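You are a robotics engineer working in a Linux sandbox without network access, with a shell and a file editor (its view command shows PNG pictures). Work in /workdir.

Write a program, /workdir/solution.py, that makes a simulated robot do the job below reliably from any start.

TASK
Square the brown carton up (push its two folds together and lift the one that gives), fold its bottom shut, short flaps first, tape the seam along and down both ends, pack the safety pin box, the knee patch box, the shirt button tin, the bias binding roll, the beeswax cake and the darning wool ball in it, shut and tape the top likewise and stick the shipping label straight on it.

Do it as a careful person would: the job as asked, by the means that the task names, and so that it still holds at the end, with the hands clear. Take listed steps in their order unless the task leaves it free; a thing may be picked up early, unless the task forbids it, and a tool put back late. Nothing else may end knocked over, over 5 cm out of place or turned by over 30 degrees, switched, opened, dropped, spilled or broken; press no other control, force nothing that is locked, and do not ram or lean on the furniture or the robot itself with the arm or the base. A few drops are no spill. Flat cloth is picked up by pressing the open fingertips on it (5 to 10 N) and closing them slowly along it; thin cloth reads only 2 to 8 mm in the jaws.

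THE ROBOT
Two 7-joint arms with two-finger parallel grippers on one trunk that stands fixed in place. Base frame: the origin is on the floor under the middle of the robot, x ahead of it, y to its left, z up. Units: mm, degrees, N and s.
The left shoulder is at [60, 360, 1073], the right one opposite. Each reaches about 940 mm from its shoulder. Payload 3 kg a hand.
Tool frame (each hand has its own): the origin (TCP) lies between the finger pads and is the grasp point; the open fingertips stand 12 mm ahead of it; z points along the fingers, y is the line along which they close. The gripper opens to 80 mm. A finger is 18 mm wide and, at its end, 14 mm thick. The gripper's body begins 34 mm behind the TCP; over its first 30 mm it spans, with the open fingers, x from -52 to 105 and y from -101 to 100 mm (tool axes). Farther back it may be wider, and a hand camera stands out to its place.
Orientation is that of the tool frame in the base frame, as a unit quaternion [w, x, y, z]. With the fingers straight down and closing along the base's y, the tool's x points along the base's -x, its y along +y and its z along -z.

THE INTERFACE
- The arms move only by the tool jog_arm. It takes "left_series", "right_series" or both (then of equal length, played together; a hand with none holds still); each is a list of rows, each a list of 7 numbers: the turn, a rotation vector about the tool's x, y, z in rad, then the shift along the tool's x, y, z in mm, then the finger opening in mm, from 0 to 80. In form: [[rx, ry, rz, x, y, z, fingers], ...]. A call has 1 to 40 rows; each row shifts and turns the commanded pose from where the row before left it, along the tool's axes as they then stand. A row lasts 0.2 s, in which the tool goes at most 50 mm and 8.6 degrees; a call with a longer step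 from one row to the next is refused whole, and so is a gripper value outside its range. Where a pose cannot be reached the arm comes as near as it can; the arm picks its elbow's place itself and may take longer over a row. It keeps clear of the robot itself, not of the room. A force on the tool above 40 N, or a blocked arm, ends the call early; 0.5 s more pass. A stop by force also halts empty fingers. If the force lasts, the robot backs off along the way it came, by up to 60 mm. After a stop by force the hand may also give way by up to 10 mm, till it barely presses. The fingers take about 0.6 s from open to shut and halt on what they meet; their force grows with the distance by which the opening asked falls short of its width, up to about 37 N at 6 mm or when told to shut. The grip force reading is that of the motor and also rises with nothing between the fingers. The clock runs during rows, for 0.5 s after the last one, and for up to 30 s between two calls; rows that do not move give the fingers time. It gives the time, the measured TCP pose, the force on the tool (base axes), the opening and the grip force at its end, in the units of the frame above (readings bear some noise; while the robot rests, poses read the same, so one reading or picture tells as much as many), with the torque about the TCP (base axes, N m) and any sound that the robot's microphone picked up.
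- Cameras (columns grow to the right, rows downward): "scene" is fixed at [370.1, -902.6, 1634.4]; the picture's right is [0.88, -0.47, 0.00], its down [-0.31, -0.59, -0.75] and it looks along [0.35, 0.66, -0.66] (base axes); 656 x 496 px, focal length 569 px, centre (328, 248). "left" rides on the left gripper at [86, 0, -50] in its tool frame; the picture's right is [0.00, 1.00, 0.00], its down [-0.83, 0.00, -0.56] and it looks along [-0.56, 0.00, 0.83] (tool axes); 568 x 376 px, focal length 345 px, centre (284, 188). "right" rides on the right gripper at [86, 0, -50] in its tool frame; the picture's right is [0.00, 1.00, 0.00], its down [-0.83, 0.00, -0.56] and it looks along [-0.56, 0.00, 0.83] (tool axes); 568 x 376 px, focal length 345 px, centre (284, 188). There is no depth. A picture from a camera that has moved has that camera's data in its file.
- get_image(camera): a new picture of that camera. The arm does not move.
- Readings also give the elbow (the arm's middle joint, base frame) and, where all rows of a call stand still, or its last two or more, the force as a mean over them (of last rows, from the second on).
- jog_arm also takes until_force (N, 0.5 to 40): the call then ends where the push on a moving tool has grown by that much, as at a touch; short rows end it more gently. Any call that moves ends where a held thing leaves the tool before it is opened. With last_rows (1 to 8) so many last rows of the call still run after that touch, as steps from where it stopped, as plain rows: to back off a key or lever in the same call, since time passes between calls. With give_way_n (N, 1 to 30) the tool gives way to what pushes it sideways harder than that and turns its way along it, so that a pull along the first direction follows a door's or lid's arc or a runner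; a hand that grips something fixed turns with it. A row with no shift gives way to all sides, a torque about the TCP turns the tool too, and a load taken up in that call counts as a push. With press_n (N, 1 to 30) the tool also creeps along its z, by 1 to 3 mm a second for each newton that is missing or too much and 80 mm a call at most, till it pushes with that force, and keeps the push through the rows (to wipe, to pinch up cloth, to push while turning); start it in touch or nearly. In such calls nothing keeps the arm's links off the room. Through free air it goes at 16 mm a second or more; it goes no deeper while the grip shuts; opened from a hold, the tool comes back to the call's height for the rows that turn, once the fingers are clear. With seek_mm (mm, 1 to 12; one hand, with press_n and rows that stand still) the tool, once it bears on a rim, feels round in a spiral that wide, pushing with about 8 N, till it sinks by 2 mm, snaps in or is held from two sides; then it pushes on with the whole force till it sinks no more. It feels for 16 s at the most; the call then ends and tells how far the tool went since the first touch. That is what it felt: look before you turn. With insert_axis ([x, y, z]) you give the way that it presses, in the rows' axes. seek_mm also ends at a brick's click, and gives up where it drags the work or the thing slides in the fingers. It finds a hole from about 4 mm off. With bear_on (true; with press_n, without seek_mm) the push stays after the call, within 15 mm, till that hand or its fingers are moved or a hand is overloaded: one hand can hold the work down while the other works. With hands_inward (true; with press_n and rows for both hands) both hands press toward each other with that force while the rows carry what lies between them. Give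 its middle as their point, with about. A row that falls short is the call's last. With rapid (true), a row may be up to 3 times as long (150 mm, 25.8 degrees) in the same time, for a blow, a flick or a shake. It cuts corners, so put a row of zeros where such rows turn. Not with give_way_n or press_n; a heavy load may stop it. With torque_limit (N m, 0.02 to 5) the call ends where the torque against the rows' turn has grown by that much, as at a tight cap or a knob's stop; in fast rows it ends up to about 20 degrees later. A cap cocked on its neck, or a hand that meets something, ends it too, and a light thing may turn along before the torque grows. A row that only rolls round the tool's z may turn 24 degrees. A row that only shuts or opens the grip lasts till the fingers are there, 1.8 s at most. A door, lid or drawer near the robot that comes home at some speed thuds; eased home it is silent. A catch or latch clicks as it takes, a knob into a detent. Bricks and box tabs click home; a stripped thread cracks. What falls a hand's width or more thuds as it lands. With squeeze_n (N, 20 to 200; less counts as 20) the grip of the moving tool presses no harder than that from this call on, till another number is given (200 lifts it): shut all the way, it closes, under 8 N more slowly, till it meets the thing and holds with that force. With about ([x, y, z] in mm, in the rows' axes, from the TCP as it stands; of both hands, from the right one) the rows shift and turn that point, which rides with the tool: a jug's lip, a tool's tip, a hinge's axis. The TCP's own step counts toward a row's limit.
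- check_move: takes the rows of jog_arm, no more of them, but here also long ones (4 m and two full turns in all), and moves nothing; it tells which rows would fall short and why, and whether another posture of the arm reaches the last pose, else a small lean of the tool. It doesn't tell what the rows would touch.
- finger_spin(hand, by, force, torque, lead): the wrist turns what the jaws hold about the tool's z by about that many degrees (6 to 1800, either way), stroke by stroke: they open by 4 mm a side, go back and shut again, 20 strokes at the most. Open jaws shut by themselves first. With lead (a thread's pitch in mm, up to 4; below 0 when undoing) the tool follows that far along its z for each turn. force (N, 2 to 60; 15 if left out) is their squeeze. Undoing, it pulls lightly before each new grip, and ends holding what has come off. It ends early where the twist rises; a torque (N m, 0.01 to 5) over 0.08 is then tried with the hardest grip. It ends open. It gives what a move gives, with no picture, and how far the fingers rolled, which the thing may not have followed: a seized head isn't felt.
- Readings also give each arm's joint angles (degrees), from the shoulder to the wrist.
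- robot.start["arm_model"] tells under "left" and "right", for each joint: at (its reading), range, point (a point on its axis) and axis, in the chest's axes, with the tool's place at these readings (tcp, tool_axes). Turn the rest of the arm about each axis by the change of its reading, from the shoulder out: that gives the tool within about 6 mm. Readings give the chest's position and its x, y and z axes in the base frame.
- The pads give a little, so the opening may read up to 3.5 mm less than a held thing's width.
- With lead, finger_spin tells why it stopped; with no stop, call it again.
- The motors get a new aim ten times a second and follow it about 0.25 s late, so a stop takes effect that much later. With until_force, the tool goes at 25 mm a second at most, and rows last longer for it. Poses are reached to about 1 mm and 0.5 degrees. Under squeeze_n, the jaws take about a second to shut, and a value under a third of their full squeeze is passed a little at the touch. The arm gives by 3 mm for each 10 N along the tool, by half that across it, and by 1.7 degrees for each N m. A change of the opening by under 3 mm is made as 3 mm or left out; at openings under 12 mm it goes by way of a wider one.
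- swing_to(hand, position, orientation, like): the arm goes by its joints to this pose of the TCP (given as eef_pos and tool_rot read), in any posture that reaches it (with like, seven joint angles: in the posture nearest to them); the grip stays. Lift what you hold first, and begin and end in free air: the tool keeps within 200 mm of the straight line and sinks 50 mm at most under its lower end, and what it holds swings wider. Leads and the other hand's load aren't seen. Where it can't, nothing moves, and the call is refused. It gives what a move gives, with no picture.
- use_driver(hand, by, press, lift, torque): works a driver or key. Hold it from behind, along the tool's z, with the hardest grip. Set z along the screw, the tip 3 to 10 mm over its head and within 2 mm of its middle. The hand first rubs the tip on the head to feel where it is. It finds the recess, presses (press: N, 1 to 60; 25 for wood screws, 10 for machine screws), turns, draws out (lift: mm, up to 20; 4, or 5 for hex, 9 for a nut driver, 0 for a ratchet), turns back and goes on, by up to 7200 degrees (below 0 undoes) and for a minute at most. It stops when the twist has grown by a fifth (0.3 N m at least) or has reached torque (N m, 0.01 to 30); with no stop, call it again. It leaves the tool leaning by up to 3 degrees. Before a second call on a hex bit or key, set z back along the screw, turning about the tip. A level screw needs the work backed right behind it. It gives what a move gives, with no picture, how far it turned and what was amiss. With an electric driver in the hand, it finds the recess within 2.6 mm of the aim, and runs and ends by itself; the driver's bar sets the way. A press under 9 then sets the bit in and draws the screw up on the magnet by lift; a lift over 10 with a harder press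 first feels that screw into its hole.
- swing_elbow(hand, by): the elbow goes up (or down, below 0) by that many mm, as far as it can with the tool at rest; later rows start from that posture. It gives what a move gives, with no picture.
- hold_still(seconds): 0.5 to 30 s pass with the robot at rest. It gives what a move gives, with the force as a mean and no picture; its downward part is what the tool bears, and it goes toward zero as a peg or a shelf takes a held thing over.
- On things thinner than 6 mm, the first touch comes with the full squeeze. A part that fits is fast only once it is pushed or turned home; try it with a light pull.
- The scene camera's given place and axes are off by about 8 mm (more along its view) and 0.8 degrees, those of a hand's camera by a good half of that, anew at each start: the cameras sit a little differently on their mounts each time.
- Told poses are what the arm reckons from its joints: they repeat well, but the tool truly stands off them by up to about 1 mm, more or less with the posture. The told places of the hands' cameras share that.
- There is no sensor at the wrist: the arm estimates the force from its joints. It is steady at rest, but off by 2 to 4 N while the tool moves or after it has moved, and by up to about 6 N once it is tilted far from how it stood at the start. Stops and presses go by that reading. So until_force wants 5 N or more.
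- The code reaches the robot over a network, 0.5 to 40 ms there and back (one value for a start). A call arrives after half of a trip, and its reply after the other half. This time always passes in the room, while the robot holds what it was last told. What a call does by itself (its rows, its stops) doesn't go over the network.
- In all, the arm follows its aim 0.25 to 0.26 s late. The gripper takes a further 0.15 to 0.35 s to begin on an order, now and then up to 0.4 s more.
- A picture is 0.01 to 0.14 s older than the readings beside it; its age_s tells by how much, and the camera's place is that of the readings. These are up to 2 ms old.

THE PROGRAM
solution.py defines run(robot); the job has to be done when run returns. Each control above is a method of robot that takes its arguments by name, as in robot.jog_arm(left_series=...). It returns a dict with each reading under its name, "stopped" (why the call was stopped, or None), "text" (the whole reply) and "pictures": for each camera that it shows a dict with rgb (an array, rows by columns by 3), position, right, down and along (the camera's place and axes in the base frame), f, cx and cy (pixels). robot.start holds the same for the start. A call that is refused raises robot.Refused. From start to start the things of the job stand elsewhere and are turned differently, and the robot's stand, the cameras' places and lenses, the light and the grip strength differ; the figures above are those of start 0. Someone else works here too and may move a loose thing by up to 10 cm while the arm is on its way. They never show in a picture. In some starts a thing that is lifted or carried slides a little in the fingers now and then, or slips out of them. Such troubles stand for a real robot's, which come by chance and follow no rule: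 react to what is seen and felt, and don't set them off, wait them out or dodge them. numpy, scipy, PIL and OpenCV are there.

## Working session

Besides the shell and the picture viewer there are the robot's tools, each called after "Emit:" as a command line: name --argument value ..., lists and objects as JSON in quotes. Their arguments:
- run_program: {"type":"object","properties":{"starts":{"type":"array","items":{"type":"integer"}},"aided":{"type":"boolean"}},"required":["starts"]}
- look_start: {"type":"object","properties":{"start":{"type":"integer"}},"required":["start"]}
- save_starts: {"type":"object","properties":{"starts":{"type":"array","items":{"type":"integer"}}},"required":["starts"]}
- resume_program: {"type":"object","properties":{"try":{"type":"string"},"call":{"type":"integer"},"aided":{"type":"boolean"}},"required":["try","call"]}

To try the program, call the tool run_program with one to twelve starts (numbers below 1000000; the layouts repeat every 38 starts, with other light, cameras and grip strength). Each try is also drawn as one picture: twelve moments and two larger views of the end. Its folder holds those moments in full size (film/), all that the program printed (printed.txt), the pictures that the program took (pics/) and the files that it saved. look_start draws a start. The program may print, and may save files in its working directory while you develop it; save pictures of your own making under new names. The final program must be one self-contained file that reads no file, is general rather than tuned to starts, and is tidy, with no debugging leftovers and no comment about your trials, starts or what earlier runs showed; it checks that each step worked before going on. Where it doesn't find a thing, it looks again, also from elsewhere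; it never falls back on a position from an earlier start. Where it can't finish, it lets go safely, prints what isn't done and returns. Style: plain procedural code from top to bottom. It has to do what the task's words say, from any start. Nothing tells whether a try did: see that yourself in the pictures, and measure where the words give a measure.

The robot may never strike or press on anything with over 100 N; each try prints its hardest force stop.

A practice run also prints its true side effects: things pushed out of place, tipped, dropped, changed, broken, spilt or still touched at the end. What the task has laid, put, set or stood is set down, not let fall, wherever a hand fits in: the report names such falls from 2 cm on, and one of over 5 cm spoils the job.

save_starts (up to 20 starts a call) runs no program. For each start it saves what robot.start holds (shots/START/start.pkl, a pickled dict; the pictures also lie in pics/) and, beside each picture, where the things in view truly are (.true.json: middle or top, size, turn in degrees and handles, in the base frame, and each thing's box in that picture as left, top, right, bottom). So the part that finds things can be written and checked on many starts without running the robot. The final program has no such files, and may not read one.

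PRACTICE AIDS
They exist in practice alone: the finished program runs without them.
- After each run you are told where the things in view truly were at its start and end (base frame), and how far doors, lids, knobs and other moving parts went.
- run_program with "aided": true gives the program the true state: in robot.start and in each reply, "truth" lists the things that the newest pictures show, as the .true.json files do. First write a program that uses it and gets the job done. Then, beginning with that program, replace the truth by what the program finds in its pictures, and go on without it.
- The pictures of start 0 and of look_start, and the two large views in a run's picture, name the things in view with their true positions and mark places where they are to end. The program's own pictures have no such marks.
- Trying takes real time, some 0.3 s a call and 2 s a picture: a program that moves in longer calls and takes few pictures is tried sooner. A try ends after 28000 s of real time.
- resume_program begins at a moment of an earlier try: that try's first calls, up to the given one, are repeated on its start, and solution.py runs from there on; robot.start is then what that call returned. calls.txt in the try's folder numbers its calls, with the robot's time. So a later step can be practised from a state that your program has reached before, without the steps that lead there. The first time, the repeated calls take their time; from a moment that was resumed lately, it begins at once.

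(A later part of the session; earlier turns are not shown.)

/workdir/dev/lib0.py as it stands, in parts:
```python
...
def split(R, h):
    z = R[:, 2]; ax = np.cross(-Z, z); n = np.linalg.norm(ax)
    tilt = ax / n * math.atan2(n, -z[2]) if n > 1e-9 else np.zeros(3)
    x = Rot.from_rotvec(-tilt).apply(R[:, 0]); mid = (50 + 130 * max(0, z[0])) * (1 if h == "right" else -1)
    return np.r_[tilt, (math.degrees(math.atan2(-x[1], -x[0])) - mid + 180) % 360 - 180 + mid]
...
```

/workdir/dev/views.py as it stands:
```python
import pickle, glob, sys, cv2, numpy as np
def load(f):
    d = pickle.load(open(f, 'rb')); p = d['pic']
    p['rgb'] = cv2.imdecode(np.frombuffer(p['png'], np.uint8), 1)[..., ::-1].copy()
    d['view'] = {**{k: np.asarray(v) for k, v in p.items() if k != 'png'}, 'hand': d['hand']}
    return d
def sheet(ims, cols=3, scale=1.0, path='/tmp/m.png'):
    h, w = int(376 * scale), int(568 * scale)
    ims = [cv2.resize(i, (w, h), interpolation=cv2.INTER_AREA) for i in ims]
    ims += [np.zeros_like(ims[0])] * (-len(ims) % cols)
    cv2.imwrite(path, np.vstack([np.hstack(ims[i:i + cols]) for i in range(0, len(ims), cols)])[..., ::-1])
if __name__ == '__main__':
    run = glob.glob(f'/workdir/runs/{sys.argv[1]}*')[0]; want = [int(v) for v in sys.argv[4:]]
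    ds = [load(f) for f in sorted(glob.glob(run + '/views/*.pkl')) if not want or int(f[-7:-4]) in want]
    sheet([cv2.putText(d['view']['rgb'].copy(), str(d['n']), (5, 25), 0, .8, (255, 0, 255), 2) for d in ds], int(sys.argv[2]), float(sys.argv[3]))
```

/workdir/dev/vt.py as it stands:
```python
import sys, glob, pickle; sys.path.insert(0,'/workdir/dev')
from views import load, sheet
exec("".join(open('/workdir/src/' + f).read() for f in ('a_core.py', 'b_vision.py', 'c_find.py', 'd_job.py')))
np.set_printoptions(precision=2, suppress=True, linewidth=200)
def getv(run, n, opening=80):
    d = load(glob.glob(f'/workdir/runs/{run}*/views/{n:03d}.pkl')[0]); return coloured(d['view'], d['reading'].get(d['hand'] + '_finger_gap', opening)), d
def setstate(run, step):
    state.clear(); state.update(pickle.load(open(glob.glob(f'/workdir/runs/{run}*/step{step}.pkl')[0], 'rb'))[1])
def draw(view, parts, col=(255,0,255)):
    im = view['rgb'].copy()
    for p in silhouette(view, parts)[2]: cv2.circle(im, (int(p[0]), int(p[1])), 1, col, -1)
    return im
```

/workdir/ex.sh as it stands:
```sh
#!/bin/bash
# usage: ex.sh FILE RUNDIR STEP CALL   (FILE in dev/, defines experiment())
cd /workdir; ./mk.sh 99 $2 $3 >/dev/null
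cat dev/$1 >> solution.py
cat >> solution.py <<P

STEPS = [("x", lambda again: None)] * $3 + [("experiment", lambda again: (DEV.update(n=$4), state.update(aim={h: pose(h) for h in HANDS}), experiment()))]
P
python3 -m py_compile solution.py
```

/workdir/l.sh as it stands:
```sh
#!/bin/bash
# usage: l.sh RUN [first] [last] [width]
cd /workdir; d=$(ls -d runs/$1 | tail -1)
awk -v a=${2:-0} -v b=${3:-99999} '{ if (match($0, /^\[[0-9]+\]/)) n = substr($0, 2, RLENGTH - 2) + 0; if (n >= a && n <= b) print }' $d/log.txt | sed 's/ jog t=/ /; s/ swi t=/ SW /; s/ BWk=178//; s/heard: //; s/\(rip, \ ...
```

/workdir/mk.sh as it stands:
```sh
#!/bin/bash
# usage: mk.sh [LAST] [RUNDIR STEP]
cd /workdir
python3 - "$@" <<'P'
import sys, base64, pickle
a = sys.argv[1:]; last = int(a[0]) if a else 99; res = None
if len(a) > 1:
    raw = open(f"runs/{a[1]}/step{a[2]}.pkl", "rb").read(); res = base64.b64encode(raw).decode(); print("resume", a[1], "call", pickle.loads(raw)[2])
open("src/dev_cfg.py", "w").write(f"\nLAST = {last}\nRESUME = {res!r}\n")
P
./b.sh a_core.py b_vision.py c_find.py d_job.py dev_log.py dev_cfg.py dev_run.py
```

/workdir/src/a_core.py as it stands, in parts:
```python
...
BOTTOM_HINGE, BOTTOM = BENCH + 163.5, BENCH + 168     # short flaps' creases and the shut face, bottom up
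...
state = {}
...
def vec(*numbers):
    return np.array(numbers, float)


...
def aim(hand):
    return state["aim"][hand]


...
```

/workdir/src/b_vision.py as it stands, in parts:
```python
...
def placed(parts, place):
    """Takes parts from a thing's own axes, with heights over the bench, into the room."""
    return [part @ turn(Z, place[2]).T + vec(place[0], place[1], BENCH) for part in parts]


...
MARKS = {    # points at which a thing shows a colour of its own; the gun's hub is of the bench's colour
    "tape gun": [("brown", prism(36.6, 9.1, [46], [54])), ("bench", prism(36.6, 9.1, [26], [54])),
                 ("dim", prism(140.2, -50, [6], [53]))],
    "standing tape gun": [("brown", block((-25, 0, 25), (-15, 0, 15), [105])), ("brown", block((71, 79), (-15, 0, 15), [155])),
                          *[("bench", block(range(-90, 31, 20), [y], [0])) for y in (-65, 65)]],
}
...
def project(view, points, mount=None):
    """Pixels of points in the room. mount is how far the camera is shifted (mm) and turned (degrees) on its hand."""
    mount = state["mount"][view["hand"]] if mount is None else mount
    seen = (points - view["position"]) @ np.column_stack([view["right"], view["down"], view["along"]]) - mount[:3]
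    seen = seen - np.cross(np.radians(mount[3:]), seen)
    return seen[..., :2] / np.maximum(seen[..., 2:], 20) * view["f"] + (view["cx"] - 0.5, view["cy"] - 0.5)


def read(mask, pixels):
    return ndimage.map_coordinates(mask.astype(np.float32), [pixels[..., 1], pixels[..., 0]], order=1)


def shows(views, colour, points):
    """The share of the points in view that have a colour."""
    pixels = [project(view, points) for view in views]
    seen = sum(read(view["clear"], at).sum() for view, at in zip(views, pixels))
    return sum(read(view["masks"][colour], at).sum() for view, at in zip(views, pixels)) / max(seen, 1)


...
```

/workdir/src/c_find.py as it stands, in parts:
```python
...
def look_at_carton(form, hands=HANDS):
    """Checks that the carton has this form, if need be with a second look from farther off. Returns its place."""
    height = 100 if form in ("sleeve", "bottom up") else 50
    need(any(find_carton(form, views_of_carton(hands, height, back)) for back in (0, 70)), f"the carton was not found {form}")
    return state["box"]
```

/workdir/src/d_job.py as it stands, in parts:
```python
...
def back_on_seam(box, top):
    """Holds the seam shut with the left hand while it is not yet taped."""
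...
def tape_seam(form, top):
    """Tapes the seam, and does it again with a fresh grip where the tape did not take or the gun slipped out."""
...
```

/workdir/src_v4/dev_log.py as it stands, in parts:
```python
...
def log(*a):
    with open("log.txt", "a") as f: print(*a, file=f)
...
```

Emit:
resume_program --try "093_start61" --call 93

```text
start 61: the program ran to its end; ended at 364 s after 99 calls; force stops 0; side effects: kit gun is still touched; picture: runs/106_start61/film.png
truly, at the start (base frame, mm): brown carton middle [605.0, 81.0, 882.0], turned -79.0 degrees; safety pin box middle [783.0, 406.0, 896.0], turned -166.0 degrees; brown carton inside top [566.0, 73.0, 958.0], turned -79.0 degrees; knee patch box middle [692.0, 391.0, 898.0], turned -174.0 degrees; shirt button tin middle [601.0, 376.0, 897.0], turned -166.0 degrees; bias binding roll middle [798.0, 316.0, 899.0], turned -174.0 degrees; beeswax cake middle [707.0, 300.0, 896.0], turned -166.0 degrees; darning wool ball middle [617.0, 285.0, 901.0], turned -174.0 degrees; shipping label middle [488.0, -450.0, 955.0], turned -84.0 degrees; brown carton back bottom flap middle [552.0, -82.0, 891.0], turned to 0.0 degrees (shut 90.0, open 0.0); brown carton back wall middle [634.0, -66.0, 891.0], turned to 178.0 degrees (shut 90.0, open 0.0); brown carton left bottom flap middle [520.0, 100.0, 888.0], turned to 0.0 degrees (shut 90.0, open 0.0); teal tape gun middle [629.0, -293.0, 909.0], turned -3.0 degrees; brown carton back top flap middle [716.0, -50.0, 891.0], turned to 0.0 degrees (shut 90.0, open 0.0); brown carton left wall middle [598.0, 115.0, 888.0], turned to 2.0 degrees (shut 90.0, open 0.0); brown carton front bottom flap middle [523.0, 65.0, 882.0],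 turned to 0.0 degrees (shut 90.0, open 0.0)
truly, at the end (base frame, mm): brown carton middle [503.0, 36.0, 1001.0], turned -75.0 degrees; safety pin box middle [783.0, 406.0, 896.0], turned -166.0 degrees; brown carton inside top [577.0, 56.0, 1041.0], turned -75.0 degrees; knee patch box middle [692.0, 391.0, 898.0], turned -174.0 degrees; shirt button tin middle [601.0, 376.0, 897.0], turned -166.0 degrees; bias binding roll middle [798.0, 316.0, 899.0], turned -174.0 degrees; beeswax cake middle [707.0, 300.0, 896.0], turned -166.0 degrees; darning wool ball middle [617.0, 285.0, 901.0], turned -174.0 degrees; shipping label middle [488.0, -450.0, 955.0], turned -84.0 degrees; teal tape gun middle [619.0, -91.0, 1150.0], turned -76.0 degrees; brown carton left bottom flap middle [558.0, 128.0, 1043.0], turned to 90.0 degrees (shut 90.0, open 0.0); brown carton front bottom flap middle [540.0, 46.0, 1047.0], turned to 90.3 degrees (shut 90.0, open 0.0); brown carton back bottom flap middle [614.0, 67.0, 1047.0], turned to 90.3 degrees (shut 90.0, open 0.0); brown carton right bottom flap middle [596.0, -15.0, 1043.0], turned to 90.0 degrees (shut 90.0, open 0.0); brown carton left wall middle [548.0, 164.0, 1001.0], turned to 90.2 degrees (shut 90.0, open 0.0); brown carton back wall middle [651.0, 77.0, 1001.0], turned to 89.8 degrees (shut 90.0, open 0.0)
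truly, parts that move: brown carton back bottom flap turns from 90 (shut) to 0 (open) degrees: 0 at the start, -11.8 to 90.3 on the way, 90.3 at the end; brown carton back wall turns from 90 (shut) to 0 (open) degrees: 178 at the start, 89.6 to 178 on the way, 89.8 at the end; brown carton left bottom flap turns from 90 (shut) to 0 (open) degrees: 0 at the start, 0 to 90 on the way, 90 at the end; brown carton back top flap turns from 90 (shut) to 0 (open) degrees: 0 at the start, -0.9 to 1.4 on the way, 1.4 at the end; brown carton left wall turns from 90 (shut) to 0 (open) degrees: 2 at the start, 2 to 90.4 on the way, 90.2 at the end; brown carton front bottom flap turns from 90 (shut) to 0 (open) degrees: 0 at the start, -6.7 to 90.3 on the way, 90.3 at the end; brown carton front top flap turns from 90 (shut) to 0 (open) degrees: 0 at the start, 0 to 2.4 on the way, 0.7 at the end; brown carton left top flap turns from 90 (shut) to 0 (open) degrees: 0 at the start, -1.4 to 0 on the way, -1.3 at the end
Once more: a thing slipped out of the fingers.
TROUBLE in experiment the tape gun's roller did not find the carton
```

```bash
cd /workdir; ./l.sh 106_start61 0 9999 210
```

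```text
==== 4 experiment call 93 cpu 1 [604.2  20.3   8.1]
[94] face:325 SW 199 |l 582,91,1063.3 F=-1.1,-1.9,12.8 g=34.8 |r 622,-185,1254.1 F=2.1,1.1,0.6 g=80.0 q=6,5,9,87,9,87,-81
[95] views_of_carton:707 photo right 
[96] face:325 SW 202 |l 582,91,1063.3 F=-1.6,-1.2,12.9 g=34.8 |r 471,-138,1253.8 F=0.8,1.8,1.2 g=80.0 q=26,-22,0,118,4,75,-24
[97] views_of_carton:707 photo right
   fit bottom up [604.2  20.3   8.1] -> [593.3  17.7  14.2] shear 90.0 share 0.90 [92. 88. 84. 88.]
[98] take_gun:1122 SW 204 |l 583,91,1063.3 F=-1.8,-0.5,13.0 g=34.8 |r 582,-310,1113.3 F=2.2,-0.3,0.5 g=80.0 q=6,-6,-0,119,0,67,8
[99] has_moved:593 photo right
   find tape gun [ 629.9 -295.3   -2.5] true None
[100] take_gun:1130 206 |l 583,91,1063.3 F=-1.5,-1.0,13.3 g=34.8 |r 584,-311,973.8 F=3.1,0.3,0.2 g=40.0
[101] take_gun:1131 208 |l 582,91,1063.3 F=-1.2,-1.1,12.6 g=34.8 |r 584,-312,923.9 F=-0.4,-1.0,0.7 g=40.0
[102] take_gun:1132 210 |l 582,91,1063.3 F=-1.6,-1.1,13.1 g=34.8 |r 584,-312,924.1 F=-1.1,-0.1,0.6 g=22.0
[103] take_gun:1135 212 |l 582,91,1063.3 F=0.1,-1.7,12.2 g=34.8 |r 583,-311,1053.2 F=1.0,0.5,-2.6 g=22.0
[104] run_tape:1177 219 |l 583,91,1063.3 F=0.0,-1.3,13.1 g=34.8 |r 616,-125,1195.3 F=-0.1,-6.4,-5.2 g=22.0 TIGHT r j5=-158
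[105] press:1170 220 |l 583,91,1063.3 F=-0.5,-1.2,13.4 g=34.8 |r 612,-115,1195.9 F=2.3,-6.4,-4.8 g=22.0 TIGHT r j5=-156
[106] press:1170 220 |l 583,91,1063.3 F=-0.5,-0.9,13.5 g=34.8 |r 611,-112,1195.4 F=1.8,-4.0,-3.9 g=22.0 TIGHT r j5=-156
[107] press:1170 221 |l 583,91,1063.3 F=-0.5,-1.0,13.4 g=34.8 |r 611,-109,1195.3 F=2.9,-6.4,-4.5 g=22.0 TIGHT r j5=-155
[108] press:1170 222 |l 583,91,1063.3 F=-0.6,-1.3,13.1 g=34.8 |r 611,-107,1195.4 F=1.9,-7.8,-4.4 g=22.0 <rip>
[109] press:1170 223 |l 583,91,1063.3 F=-0.5,-0.5,13.2 g=34.8 |r 610,-105,1195.7 F=2.9,-9.7,-3.7 g=22.0
[110] run_tape:1180 227 |l 583,91,1063.3 F=-0.3,-0.4,13.5 g=34.8 |r 604,-81,1256.7 F=1.4,-6.3,-3.3 g=22.0 <rip>
[111] press:1170 228 |l 583,91,1063.3 F=0.2,-1.0,13.3 g=34.8 |r 604,-82,1251.9 F=1.0,-4.1,4.8 g=22.0 <rip>
[112] run_tape:1184 230 |l 583,91,1063.3 F=-0.1,-0.8,13.3 g=34.8 |r 598,-59,1252.1 F=-1.3,-5.9,3.9 g=22.0
[113] run_tape:1187 233 |l 706,449,1245.0 F=-0.1,-0.8,-1.0 g=35.7 |r 598,-60,1252.1 F=-0.9,-4.4,4.2 g=22.0
[114] run_tape:1188 SW 237 |l 705,449,1252.9 F=-2.2,-1.6,-1.0 g=35.7 |r 599,-59,1252.1 F=1.4,-5.1,3.4 g=22.0 q=15,4,-24,93,6,62,-11
[115] run_tape:1189 244 |r 523,244,1191.3 F=1.4,-4.8,2.7 g=22.0 <rip+ rip>
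[116] run_tape:1190 246 |r 508,300,1088.8 F=2.0,-4.5,0.8 g=22.0
[117] run_tape:1193 250 |l 581,29,1079.8 F=-0.7,-1.2,-0.4 g=19.7
[118] run_tape:1194 251 |l 581,30,1061.0 F=0.2,1.2,-1.2 g=19.7
[119] bear_down:962 252 |l 581,30,1060.9 F=-0.6,2.1,5.3 g=19.7
[120] bear_down:962 252 |l 581,30,1060.8 F=-1.5,3.1,10.6 g=19.7
[121] bear_down:962 253 |l 582,30,1060.9 F=-1.8,3.2,12.6 g=19.7
[122] bear_down:962 254 |l 582,30,1060.9 F=-0.8,3.9,14.1 g=19.7
[123] run_tape:1197 257 |l 582,30,1060.9 F=-0.9,3.9,14.5 g=19.7 |r 501,326,1075.4 F=1.0,-3.9,-4.1 g=22.0
[124] press:1170 258 |l 582,30,1060.9 F=-1.0,3.6,14.3 g=19.7 |r 504,317,1078.2 F=1.5,-5.7,-5.7 g=22.0
[125] press:1170 258 |l 582,30,1060.9 F=-0.6,3.3,13.9 g=19.7 |r 503,314,1078.7 F=0.9,-1.4,-3.4 g=22.0
[126] press:1170 259 |l 582,30,1060.9 F=-0.6,3.1,13.8 g=19.7 |r 502,314,1078.0 F=0.0,0.5,-2.3 g=22.0 <rip>
[127] press:1170 260 |l 582,30,1060.9 F=-0.4,2.6,14.2 g=19.7 |r 505,305,1091.0 F=-0.8,-2.0,-4.4 g=22.0
[128] press:1170 261 |l 582,30,1060.9 F=-0.2,2.5,13.7 g=19.7 |r 505,305,1090.7 F=-1.5,-1.3,-3.9 g=22.0
[129] press:1170 262 |l 582,29,1060.9 F=0.2,1.7,13.8 g=19.7 |r 505,305,1090.7 F=-2.2,0.5,-4.6 g=22.0
[130] press:1170 263 |l 582,29,1060.9 F=0.3,1.2,13.6 g=19.7 |r 508,291,1101.4 F=-0.8,1.4,-5.3 g=22.0 <rip>
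[131] run_tape:1201 265 |l 582,29,1060.9 F=0.0,1.5,13.7 g=19.7 |r 508,300,1101.3 F=-0.4,-3.8,-4.8 g=22.0
[132] run_tape:1204 269 |l 705,450,1252.6 F=0.7,-0.5,0.3 g=19.7 |r 507,300,1101.2 F=1.4,-4.7,-5.2 g=22.0
[133] run_tape:1205 273 |r 514,272,1250.5 F=2.5,-4.9,-4.5 g=22.0 <snap>
[134] run_tape:1207 275 |r 614,-121,1278.5 F=-0.7,-2.4,-4.8 g=22.0
[135] put_gun_back:1143 281 |r 584,-311,963.9 F=0.9,0.2,-2.5 g=22.0
[136] put_gun_back:1144 283 |r 585,-312,925.0 F=1.6,0.2,0.1 g=22.0
[137] put_gun_back:1145 284 |r 584,-311,924.0 F=1.3,1.1,-0.1 g=49.9
[138] put_gun_back:1147 286 |r 583,-311,1173.6 F=-0.1,-1.0,1.1 g=49.9
SECOND RUN
[139] back_on_seam:1247 SW 288 |l 574,88,1209.5 F=-1.2,-1.3,-0.4 g=19.7 q=19,-4,4,108,17,66,-58
[140] back_on_seam:1248 291 |l 576,89,1089.5 F=-0.9,-2.3,-1.1 g=39.7
[141] hold_seam:976 293 |l 575,90,1063.1 F=-0.1,-2.7,7.1 g=35.7
[142] bear_down:962 294 |l 576,90,1063.0 F=-0.3,-2.5,10.6 g=35.7
[143] bear_down:962 294 |l 576,90,1063.0 F=1.1,-2.1,12.1 g=35.7
[144] bear_down:962 295 |l 576,90,1063.0 F=1.0,-2.1,12.4 g=35.7
[145] bear_down:962 296 |l 576,90,1063.0 F=0.7,-2.0,14.1 g=35.7
[146] face:325 SW 299 |l 576,90,1063.0 F=0.4,-1.4,14.1 g=35.7 |r 611,-187,1253.6 F=0.8,0.9,-1.0 g=49.9 q=11,2,3,89,10,86,-81
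[147] views_of_carton:707 photo right
[148] face:325 SW 301 |l 576,90,1063.0 F=-1.0,-1.7,15.2 g=35.7 |r 460,-140,1254.0 F=1.5,0.8,-0.9 g=49.9 q=27,-24,-0,119,4,76,-24
[149] views_of_carton:707 photo right
   fit bottom up [593.3  17.7  14.2] -> [594.4  16.8  14.5] shear 90.1 share 0.91 [88. 88. 85. 88.]
[150] take_gun:1122 SW 303 |l 576,90,1063.2 F=-0.9,-1.1,14.9 g=35.7 |r 584,-312,1113.4 F=1.0,-0.5,1.6 g=49.9 q=5,-5,-0,118,0,67,8
[151] has_moved:593 photo right
   find tape gun [ 635.6 -297.9   -2.5] true None
[152] take_gun:1130 306 |l 576,90,1063.2 F=-0.4,-1.7,14.5 g=35.7 |r 590,-314,974.4 F=1.1,-0.4,0.9 g=40.0
[153] take_gun:1131 308 |l 576,90,1063.2 F=-0.6,-1.6,14.9 g=35.7 |r 590,-314,924.3 F=0.6,-0.4,0.7 g=40.0
[154] take_gun:1132 309 |l 576,90,1063.2 F=-0.4,-2.0,14.6 g=35.7 |r 590,-315,923.3 F=1.5,1.1,0.7 g=22.0
[155] take_gun:1135 311 |r 590,-314,1033.0 F=1.9,0.3,-1.0 g=0.0 <stopped in row 4 (right hand): the held thing left the tool>
   BACK OFF left
[156] back_off:314 313 |l 576,90,1063.6 F=-0.5,-2.0,-0.6 g=47.6
[157] back_off:317 314 |l 571,110,1118.6 F=-0.9,-3.0,-1.4 g=47.6
[158] back_off:318 315 |l 526,131,1159.0 F=0.2,-1.2,-1.3 g=47.6
   BACK OFF right
[159] back_off:314 317 |r 590,-314,1032.9 F=1.5,-0.9,0.0 g=29.9
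[160] back_off:317 318 |r 589,-314,1093.3 F=0.0,0.5,-2.6 g=29.9
[161] back_off:318 320 |r 539,-318,1159.7 F=-0.8,-2.2,0.4 g=29.9
[94] face:325 SW 323 |r 613,-189,1253.6 F=1.7,-0.9,-0.8 g=29.9 q=13,3,0,89,10,87,-82
[95] views_of_carton:707 photo right
[96] face:325 SW 325 |r 461,-142,1254.2 F=0.5,0.1,-0.7 g=29.9 q=27,-24,0,119,4,76,-24
[97] views_of_carton:707 photo right
   fit bottom up [594.4  16.8  14.5] -> [590.8  16.9  15.2] shear 89.9 share 0.94 [88. 88. 87. 88.]
[98] take_gun:1122 SW 327 |r 590,-314,1113.4 F=0.8,1.3,0.8 g=29.9 q=6,-4,-1,117,-0,67,7
[99] has_moved:593 photo right
   find tape gun None true None
[100] face:325 SW 333 |r 594,-298,1270.3 F=3.2,-1.9,-0.7 g=29.9 q=10,-22,-2,125,-7,44,-168
[101] look_down:578 photo right
   find tape gun [ 631.8 -309.6    4.5] true None
[102] has_moved:596 SW 339 |r 589,-314,1113.7 F=1.3,0.3,-0.9 g=29.9 q=-0,-4,5,117,0,67,7
[103] take_gun:1130 341 |r 588,-331,973.7 F=-0.7,-0.8,-0.1 g=40.0
[104] take_gun:1131 343 |r 589,-331,923.5 F=0.7,0.9,0.9 g=40.0
[105] take_gun:1132 344 |r 588,-331,923.6 F=0.3,0.0,0.6 g=22.0
[106] take_gun:1135 346 |r 590,-314,1053.7 F=0.5,0.7,-3.0 g=22.0
[107] run_tape:1177 354 |r 614,-126,1195.5 F=0.0,-5.4,-3.8 g=22.0 TIGHT r j5=-159
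[108] press:1170 355 |r 612,-115,1195.5 F=1.2,-4.9,-5.7 g=22.0 TIGHT r j5=-158
[109] press:1170 355 |r 611,-112,1195.1 F=1.4,-5.5,-5.2 g=22.0 TIGHT r j5=-157
[110] press:1170 356 |r 610,-109,1195.0 F=2.1,-6.3,-6.0 g=22.0 TIGHT r j5=-156
[111] press:1170 357 |r 610,-106,1194.9 F=2.4,-5.3,-5.2 g=22.0 TIGHT r j5=-156
[112] press:1170 357 |r 609,-103,1194.8 F=1.6,-5.2,-5.9 g=22.0 TIGHT r j5=-156
[113] press:1170 358 |r 608,-99,1195.0 F=0.9,-4.4,-7.0 g=22.0
[114] press:1170 359 |r 607,-95,1195.5 F=1.2,-5.9,-6.1 g=22.0
[115] press:1170 360 |r 606,-92,1194.5 F=0.0,-6.3,-4.1 g=22.0
[116] press:1170 360 |r 605,-89,1194.9 F=0.8,-6.1,-5.7 g=22.0
[117] press:1170 361 |r 604,-86,1195.2 F=1.4,-5.9,-5.1 g=22.0
[118] press:1170 362 |r 603,-82,1195.0 F=0.2,-3.0,-5.1 g=22.0
[119] press:1170 363 |r 602,-79,1194.5 F=0.2,-5.5,-5.3 g=22.0
[120] press:1170 363 |r 602,-75,1194.9 F=1.3,-6.0,-4.6 g=22.0
[121] press:1170 364 |r 600,-72,1195.2 F=1.3,-5.6,-5.2 g=22.0
TROUBLE the tape gun's roller did not find the carton ['do:1555', '<lambda>:1683', 'experiment:1676', 'tape_seam:1259', 'run_tape:1179']
```

```bash
cd /workdir && cat > dev/e59.py <<'P'

def experiment():
    global heard
    tape_seam("bottom up", BOTTOM)
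    log("SECOND RUN"); state["taped"] = None
    back_on_seam(state["box"], BOTTOM)
    real = heard
    heard = lambda: log("HEARD", real()) or ("rip" if aim("right")[0][2] < 1240 or aim("right")[0][1] < 0 else "snap")
    tape_seam("bottom up", BOTTOM); log("taped", state["taped"])
    look_at_carton("bottom up")
P
./ex.sh e59.py 093_start61 4 93
```

```text
(no output)
```

Emit:
resume_program --try "093_start61" --call 93

```text
start 61: the program ran to its end; ended at 321 s after 63 calls; force stops 0; side effects: sealer was pushed out of place; picture: runs/107_start61/film.png
truly, at the start (base frame, mm): brown carton middle [605.0, 81.0, 882.0], turned -79.0 degrees; safety pin box middle [783.0, 406.0, 896.0], turned -166.0 degrees; brown carton inside top [566.0, 73.0, 958.0], turned -79.0 degrees; knee patch box middle [692.0, 391.0, 898.0], turned -174.0 degrees; shirt button tin middle [601.0, 376.0, 897.0], turned -166.0 degrees; bias binding roll middle [798.0, 316.0, 899.0], turned -174.0 degrees; beeswax cake middle [707.0, 300.0, 896.0], turned -166.0 degrees; darning wool ball middle [617.0, 285.0, 901.0], turned -174.0 degrees; shipping label middle [488.0, -450.0, 955.0], turned -84.0 degrees; brown carton back bottom flap middle [552.0, -82.0, 891.0], turned to 0.0 degrees (shut 90.0, open 0.0); brown carton back wall middle [634.0, -66.0, 891.0], turned to 178.0 degrees (shut 90.0, open 0.0); brown carton left bottom flap middle [520.0, 100.0, 888.0], turned to 0.0 degrees (shut 90.0, open 0.0); teal tape gun middle [629.0, -293.0, 909.0], turned -3.0 degrees; brown carton back top flap middle [716.0, -50.0, 891.0], turned to 0.0 degrees (shut 90.0, open 0.0); brown carton left wall middle [598.0, 115.0, 888.0], turned to 2.0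 degrees (shut 90.0, open 0.0); brown carton front bottom flap middle [523.0, 65.0, 882.0], turned to 0.0 degrees (shut 90.0, open 0.0)
truly, at the end (base frame, mm): brown carton middle [518.0, -3.0, 1001.0], turned -76.0 degrees; safety pin box middle [783.0, 406.0, 896.0], turned -166.0 degrees; knee patch box middle [692.0, 391.0, 898.0], turned -174.0 degrees; shirt button tin middle [601.0, 376.0, 897.0], turned -166.0 degrees; bias binding roll middle [798.0, 316.0, 899.0], turned -174.0 degrees; darning wool ball middle [617.0, 285.0, 901.0], turned -174.0 degrees; shipping label middle [488.0, -450.0, 955.0], turned -84.0 degrees; brown carton right bottom flap middle [610.0, -55.0, 1043.0], turned to 90.0 degrees (shut 90.0, open 0.0); brown carton right wall middle [620.0, -92.0, 1001.0], turned to 90.3 degrees (shut 90.0, open 0.0); brown carton front bottom flap middle [555.0, 7.0, 1047.0], turned to 90.3 degrees (shut 90.0, open 0.0); label feeder middle [514.0, -448.0, 917.0], turned -84.0 degrees; order tray middle [700.0, 346.0, 887.0], turned -170.0 degrees; teal tape gun middle [612.0, -429.0, 908.0], turned 90.0 degrees; brown carton back bottom flap middle [629.0, 27.0, 1047.0], turned to 90.3 degrees (shut 90.0, open 0.0); brown carton right top flap middle [619.0, -91.0, 922.0], turned to 1.2 degrees (shut 90.0, open 0.0); ink pad middle [800.0, 660.0, 888.0], turned -90.0 degrees
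truly, parts that move: brown carton back bottom flap turns from 90 (shut) to 0 (open) degrees: 0 at the start, 0 to 90.3 on the way, 90.3 at the end; brown carton back wall turns from 90 (shut) to 0 (open) degrees: 178 at the start, 89.7 to 178 on the way, 89.7 at the end; brown carton left bottom flap turns from 90 (shut) to 0 (open) degrees: 0 at the start, 0 to 90 on the way, 90 at the end; brown carton back top flap turns from 90 (shut) to 0 (open) degrees: 0 at the start, 0 to 0.6 on the way, 0.6 at the end; brown carton left wall turns from 90 (shut) to 0 (open) degrees: 2 at the start, 2 to 90.3 on the way, 90.3 at the end; brown carton front bottom flap turns from 90 (shut) to 0 (open) degrees: 0 at the start, 0 to 90.3 on the way, 90.3 at the end; brown carton left top flap turns from 90 (shut) to 0 (open) degrees: -1.3 at the start, -1.3 to -1.3 on the way, -1.3 at the end; brown carton right bottom flap turns from 90 (shut) to 0 (open) degrees: 89.7 at the start, 89.7 to 90 on the way, 90 at the end
Once more: the tape gun slipped out of the fingers.
TROUBLE in experiment the tape gun was not found where it fell
```

```bash
cd /workdir; ./l.sh 107_start61 0 9999 210 | sed -n '/SECOND/,$p'
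```

```text
(no output)
```

```bash
cd /workdir && ./l.sh 107_start61 130 9999 230 | tail -50
```

```text
[130] run_tape:1207 272 |r 614,-119,1278.5 F=1.4,-4.9,-3.8 g=22.0
[131] put_gun_back:1143 274 |r 668,-368,1198.4 F=2.9,-1.7,0.1 g=0.0 <thud> <stopped in row 7 (right hand): the held thing left the tool>
[132] clear_of_seam:1239 276 |r 668,-368,1198.6 F=2.0,-2.0,-1.8 g=50.5
[133] park:309 SW 279 |r 420,-430,1229.8 F=2.0,-0.7,0.7 g=50.5 q=-10,-34,-0,128,-0,86,-11
[134] face:325 SW 284 |r 719,-448,1270.9 F=0.0,-1.8,0.1 g=50.5 q=-3,0,-6,101,6,45,-191
[135] look_down:578 photo right
[136] face:325 SW 287 |r 518,-447,1270.8 F=1.2,-0.9,1.2 g=50.5 q=22,-40,-27,134,-19,49,-176
[137] look_down:578 photo right
   find tape gun None true None
   find standing tape gun [ 611.8 -736.4   89.6] true None
[138] tip_gun_over:1215 SW 292 |r 546,-746,1121.8 F=-0.1,0.6,2.0 g=50.5 q=-37,11,-2,96,0,73,-128
[139] tip_gun_over:1216 293 |r 549,-745,980.8 F=1.7,3.0,8.0 g=0.0
[140] tip_gun_over:1217 296 |r 644,-748,984.7 F=-10.0,1.5,6.9 g=0.0
[141] tip_gun_over:1218 298 |r 632,-746,1121.9 F=1.0,-0.3,-0.6 g=49.9
[142] face:325 SW 300 |r 719,-448,1270.8 F=-0.2,-1.5,0.1 g=49.9 q=-9,0,1,101,7,45,-192
[143] look_down:578 photo right
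[144] face:325 SW 303 |r 519,-447,1270.5 F=1.9,-0.6,1.3 g=49.9 q=22,-40,-27,134,-19,49,-176
[145] look_down:578 photo right
   find tape gun None true None
   find standing tape gun None true None
[146] face:325 SW 309 |r 719,-597,1270.6 F=1.6,-1.2,0.6 g=49.9 q=93,-26,-101,90,-20,52,-189
[147] look_down:578 photo right
[148] face:325 SW 312 |r 519,-598,1270.7 F=1.2,-2.8,0.2 g=49.9 q=39,-47,-52,124,-33,56,-182
[149] look_down:578 photo right
   find tape gun None true None
   find standing tape gun None true None
[150] face:325 SW 316 |r 719,-297,1270.5 F=1.7,-0.6,0.8 g=49.9 q=9,-0,-3,102,-5,45,-171
[151] look_down:578 photo right
[152] face:325 SW 318 |r 518,-298,1269.9 F=0.1,-0.9,-1.5 g=49.9 q=8,-36,1,136,-6,46,-168
[153] look_down:578 photo right
   find tape gun None true None
   find standing tape gun None true None
TROUBLE the tape gun was not found where it fell ['do:1555', '<lambda>:1685', 'experiment:1677', 'tape_seam:1270']
```

View /workdir/runs/107_start61/film.png

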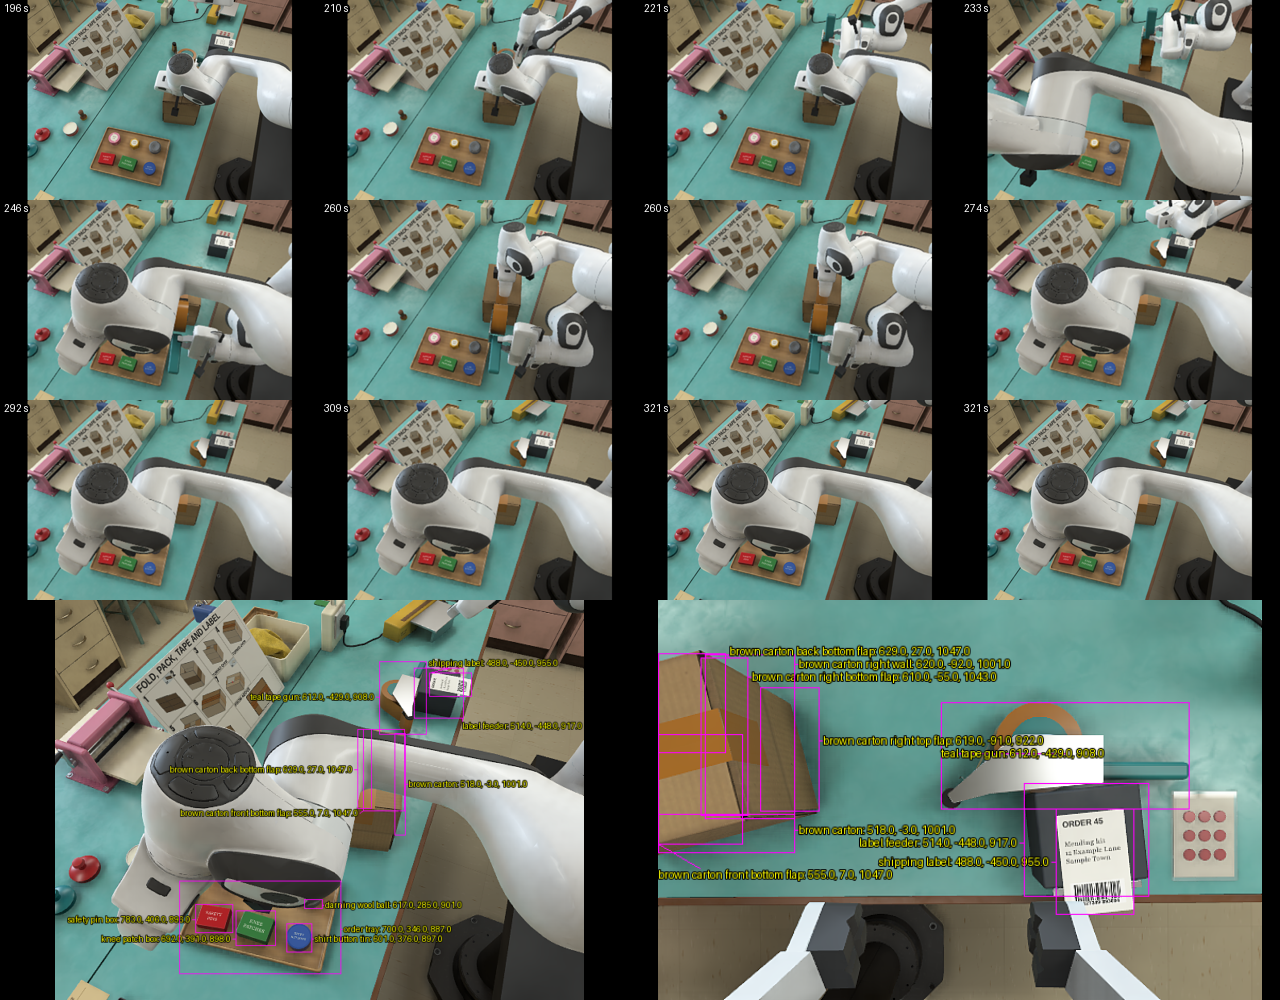

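```bash
cd /workdir && grep -l "held thing left" runs/*/log.txt | wc -l; for f in $(grep -l "held thing left" runs/*/log.txt); do grep "held thing left" $f | sed "s|^|$(dirname $f | cut -c6-) |" | sed 's/<stopped.*//; s/|l [^|]*|r/|r/' | cut -c1-150; done; ls -d runs/* | wc -l
```

```text
12
080_start1 [104] tape_seam:1006 jog t=223 |r 601,-218,1215.1 F=0.4,-1.2,0.5 g=0.0 TIGHT r j5=-162 <heard: thud> 
080_start1 TROUBLE a move was stopped: stopped in row 4 (right hand): the held thing left the tool; the commanded pose is now the measured one ['tape_
081_start1 [105] experiment:1339 jog t=223 |r 608,-451,1045.8 F=-0.3,-0.5,0.1 g=0.0 <heard: thud> 
081_start1 SLIP a move was stopped: stopped in row 5 (right hand): the held thing left the tool; the commanded pose is now the measured one
082_start1 [112] experiment:1339 jog t=281 |r 759,-328,988.2 F=-1.2,-1.0,0.7 g=0.0 
082_start1 [141] experiment:1339 jog t=440 |r 759,-347,991.7 F=-1.0,0.7,-0.6 g=0.0 
082_start1 [164] experiment:1339 jog t=550 |r 759,-331,988.5 F=-0.9,-2.0,-0.3 g=0.0 
082_start1 [200] experiment:1339 jog t=764 |r 760,-351,992.2 F=-0.8,0.1,0.1 g=0.0 
082_start1 [216] experiment:1339 jog t=828 |r 759,-349,992.4 F=-1.1,0.7,-3.0 g=0.0 
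083_start33 [130] put_gun_back:1057 jog t=281 |r 520,-335,930.0 F=-0.2,1.8,-1.7 g=0.0 
083_start5 [94] run_tape:1088 jog t=199 |r 596,-302,1268.6 F=-2.8,0.7,1.4 g=0.0 <heard: thud, thud> 
088_start27 [105] run_tape:1110 jog t=220 |r 624,-219,1275.8 F=2.1,3.6,4.2 g=0.0 TIGHT r j5=-164 <heard: thud> 
091_start27 [105] run_tape:1140 jog t=219 |r 619,-184,1195.1 F=1.3,3.3,4.0 g=0.0 TIGHT r j5=-159 <heard: thud> 
093_start57 [204] set_in_carton:1302 jog t=432 |l 666,232,1105.8 F=0.6,1.7,-3.1 g=40.9 <heard: thud> 
093_start63 [371] run_tape:1153 jog t=806 |r 597,-179,1122.6 F=0.1,2.1,-1.3 g=0.0 TIGHT r j5=-156 
093_start68 [127] put_gun_back:1121 jog t=273 |r 588,-433,1067.2 F=0.1,-0.9,2.0 g=0.0 <heard: thud> 
106_start61 [155] take_gun:1135 jog t=311 |r 590,-314,1033.0 F=1.9,0.3,-1.0 g=0.0 
107_start61 [131] put_gun_back:1143 jog t=274 |r 668,-368,1198.4 F=2.9,-1.7,0.1 g=0.0 <heard: thud> 
171
```

```bash
cd /workdir && python3 dev/views.py 107_start61 2 1.5 135 137 151 153
```

```text
(no output)
```

View /tmp/m.png

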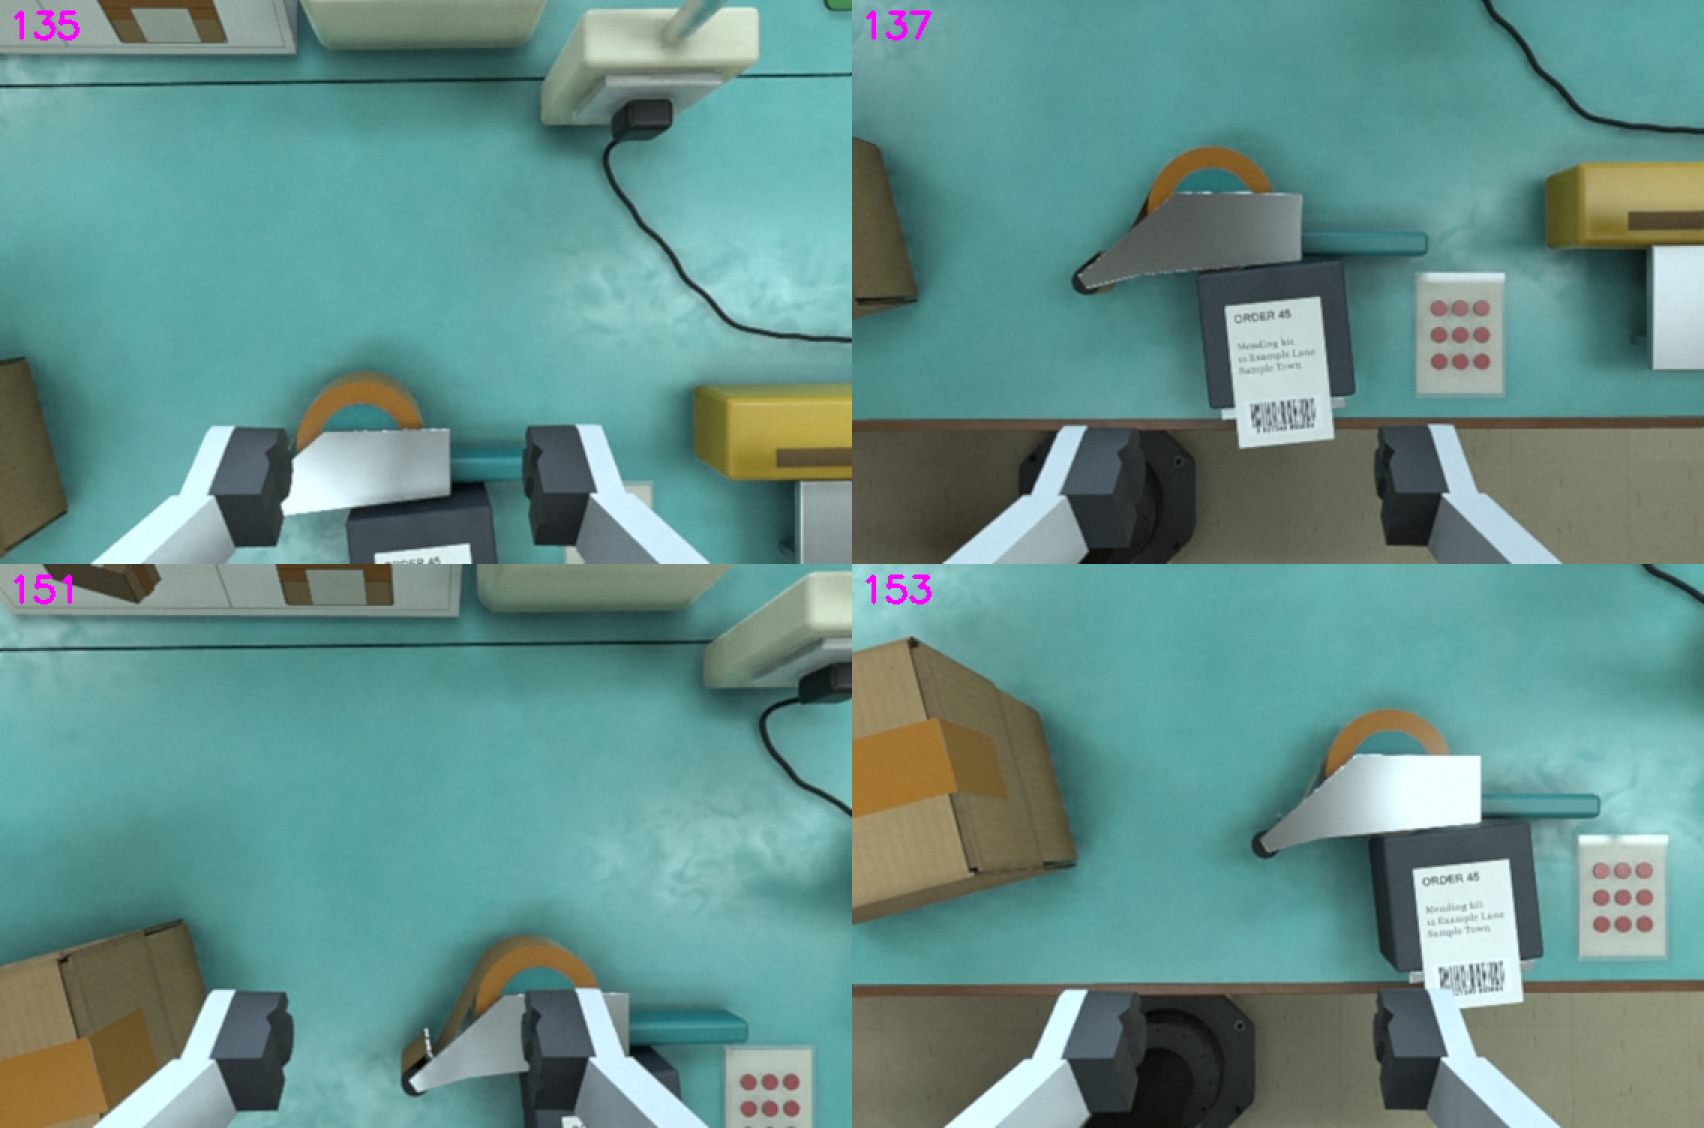

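```bash
cd /workdir && grep -n "look_down\|find " runs/093_start63/log.txt | tail -22 | cut -c1-150; grep -n "look_down\|find " runs/091_start27/log.txt | tail -8 | cut -c1-150; cat > /tmp/t1.py <<'P'
import sys; sys.path.insert(0,'/workdir/dev')
import vt
from vt import *
def hsv(view, pts):
    sm = cv2.GaussianBlur(view["rgb"].astype(np.float32) / 255, (0, 0), 0.7); H = cv2.cvtColor(sm, cv2.COLOR_RGB2HSV)
    px = project(view, pts); ok = read(view['clear'], px) > .9
    return np.median([read(H[..., k], px)[ok] for k in range(3)], axis=1) if ok.any() else None
setstate('093_start61', 4)
v, _ = getv('107_start61', 137); print('sealer', hsv(v, placed([MARKS['standing tape gun'][0][1]], vec(611.8,-736.4,89.6))[0]))
for f in sorted(glob.glob('/workdir/runs/09[23]*/step1.pkl')):
    run = f.split('/')[-2]; setstate(run, 1); out = []
    for g in sorted(glob.glob(f'/workdir/runs/{run}/views/*.pkl'))[2:6]:
        v, _ = getv(run, int(g[-7:-4])); pts = placed([MARKS['tape gun'][0][1]], state['tape gun'])[0]; h = hsv(v, pts)
        if h is not None: out.append((h.round(2), round(shows([v], 'yellow', pts), 2)))
    print(run, out[:2])
P
python3 /tmp/t1.py
```

```text
439:[378] look_down:571 swi t=820 |l 591,55,988.6 F=-2.7,1.1,14.6 g=36.0 |r 519,-280,1270.8 F=1.3,0.6,0.4 g=50.2 q=13,-35,-1,135,-10,47,-163
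440:[379] look_down:572 photo right
441:   find tape gun None true None
442:   find standing tape gun None true None
443:[380] look_down:571 swi t=825 |l 591,55,988.6 F=-2.7,0.6,14.4 g=36.0 |r 719,-280,1270.3 F=-0.3,0.6,-1.4 g=50.2 q=7,0,1,101,-6,45,-169
444:[381] look_down:572 photo right
445:[382] look_down:571 swi t=827 |l 591,55,988.6 F=-2.9,1.2,14.7 g=36.1 |r 519,-280,1270.7 F=0.8,1.3,-0.5 g=50.2 q=13,-35,-1,135,-10,47,-163
446:[383] look_down:572 photo right
447:   find tape gun None true None
448:   find standing tape gun None true None
449:[384] look_down:571 swi t=831 |l 591,55,988.6 F=-3.3,1.0,14.9 g=36.1 |r 719,-409,1270.7 F=0.4,0.6,-0.1 g=50.2 q=1,-0,-5,102,4,45,-187
450:[385] look_down:572 photo right
451:[386] look_down:571 swi t=833 |l 591,55,988.6 F=-2.2,0.3,14.2 g=36.1 |r 519,-410,1270.3 F=-0.3,0.7,-0.4 g=50.2 q=-4,-36,-2,136,3,46,-188
452:[387] look_down:572 photo right
453:   find tape gun None true None
454:   find standing tape gun None true None
455:[388] look_down:571 swi t=838 |l 591,55,988.6 F=-2.6,0.7,14.4 g=36.1 |r 719,-281,1271.2 F=-0.1,0.9,-1.5 g=50.2 q=2,0,6,101,-6,45,-169
456:[389] look_down:572 photo right
457:[390] look_down:571 swi t=841 |l 591,55,988.6 F=-2.9,0.6,14.6 g=36.1 |r 519,-280,1270.7 F=0.0,-0.5,-1.0 g=50.2 q=13,-35,-1,135,-10,47,-163
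458:[391] look_down:572 photo right
459:   find tape gun None true None
460:   find standing tape gun None true None
9:   find tape gun [ 7.104e+02 -4.193e+02 -4.000e-01] true ([710.0, -420.0, 909.0], 0.0)
18:[109] look_down:568 swi t=232 |l 598,35,1063.5 F=-0.3,-0.1,13.5 g=35.4 |r 719,-280,1270.4 F=1.3,0.6,1.7 g=49.7 q=5,0,3,101,-6,45,-170
19:[110] look_down:569 photo right
20:[111] look_down:568 swi t=234 |l 597,35,1063.5 F=-0.6,0.2,13.4 g=35.4 |r 519,-280,1270.6 F=0.7,1.6,1.5 g=49.7 q=13,-35,-1,135,-10,47,-163
21:[112] look_down:569 photo right
22:   find tape gun [ 759.8 -401.1  117.7] true ([709.0, -421.0, 1038.0], 0.0)
30:   find tape gun [ 758.5 -400.7  116.5] true ([709.0, -421.0, 1038.0], 0.0)
sealer [50.95  0.39  0.61]
092_start42 [(array([31.86,  0.68,  0.67], dtype=float32), np.float32(0.0)), (array([32.37,  0.73,  0.71], dtype=float32), np.float32(0.25))]
092_start45 [(array([31.49,  0.76,  0.53], dtype=float32), np.float32(0.0)), (array([31.45,  0.77,  0.51], dtype=float32), np.float32(0.0))]
092_start46 [(array([33.47,  0.73,  0.72], dtype=float32), np.float32(1.0)), (array([33.42,  0.73,  0.62], dtype=float32), np.float32(1.0))]
092_start48 [(array([34.45,  0.65,  0.62], dtype=float32), np.float32(0.5)), (array([35.42,  0.74,  0.67], dtype=float32), np.float32(1.0))]
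092_start50 [(array([30.37,  0.7 ,  0.56], dtype=float32), np.float32(0.0)), (array([31.89,  0.79,  0.55], dtype=float32), np.float32(0.0))]
092_start51 [(array([32.96,  0.7 ,  0.63], dtype=float32), np.float32(0.46)), (array([33.63,  0.75,  0.71], dtype=float32), np.float32(1.0))]
092_start52 [(array([29.24,  0.47,  0.61], dtype=float32), np.float32(0.0)), (array([31.73,  0.78,  0.52], dtype=float32), np.float32(0.0))]
092_start53 [(array([31.45,  0.64,  0.63], dtype=float32), np.float32(0.0)), (array([32.85,  0.75,  0.62], dtype=float32), np.float32(0.82))]
092_start55 [(array([32.95,  0.77,  0.48], dtype=float32), np.float32(0.73)), (array([32.89,  0.78,  0.5 ], dtype=float32), np.float32(0.75))]
092_start56 [(array([33.24,  0.68,  0.59], dtype=float32), np.float32(0.5)), (array([33.84,  0.75,  0.53], dtype=float32), np.float32(1.0))]
092_start72 [(array([31.95,  0.75,  0.64], dtype=float32), np.float32(0.0)), (array([31.7 ,  0.74,  0.64], dtype=float32), np.float32(0.0))]
092_start75 [(array([32.56,  0.75,  0.7 ], dtype=float32), np.float32(0.0)), (array([32.64,  0.74,  0.82], dtype=float32), np.float32(0.0))]
093_start110 [(array([32.28,  0.74,  0.56], dtype=float32), np.float32(0.0)), (array([32.04,  0.7 ,  0.61], dtype=float32), np.float32(0.0))]
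093_start57 [(array([32.  ,  0.7 ,  0.61], dtype=float32), np.float32(0.08)), (array([32.56,  0.75,  0.66], dtype=float32), np.float32(0.34))]
093_start59 [(array([30.84,  0.73,  0.54], dtype=float32), np.float32(0.0)), (array([30.73,  0.72,  0.52], dtype=float32), np.float32(0.0))]
093_start61 [(array([35.08,  0.7 ,  0.47], dtype=float32), np.float32(0.76)), (array([35.58,  0.74,  0.47], dtype=float32), np.float32(1.0))]
093_start63 [(array([38.13,  0.65,  0.52], dtype=float32), np.float32(0.83)), (array([38.18,  0.7 ,  0.47], dtype=float32), np.float32(1.0))]
093_start64 [(array([30.4 ,  0.74,  0.76], dtype=float32), np.float32(0.0)), (array([30.49,  0.76,  0.65], dtype=float32), np.float32(0.0))]
093_start67 [(array([32.16,  0.78,  0.63], dtype=float32), np.float32(0.0)), (array([32.38,  0.76,  0.67], dtype=float32), np.float32(0.01))]
093_start68 [(array([31.33,  0.62,  0.52], dtype=float32), np.float32(0.0)), (array([33.37,  0.74,  0.46], dtype=float32), np.float32(1.0))]
093_start70 [(array([30.  ,  0.69,  0.72], dtype=float32), np.float32(0.0)), (array([31.42,  0.76,  0.65], dtype=float32), np.float32(0.0))]
093_start73 [(array([31.22,  0.72,  0.63], dtype=float32), np.float32(0.0)), (array([31.58,  0.74,  0.67], dtype=float32), np.float32(0.0))]
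093_start74 [(array([34.51,  0.38,  0.74], dtype=float32), np.float32(0.0)), (array([36.35,  0.72,  0.62], dtype=float32), np.float32(1.0))]
```

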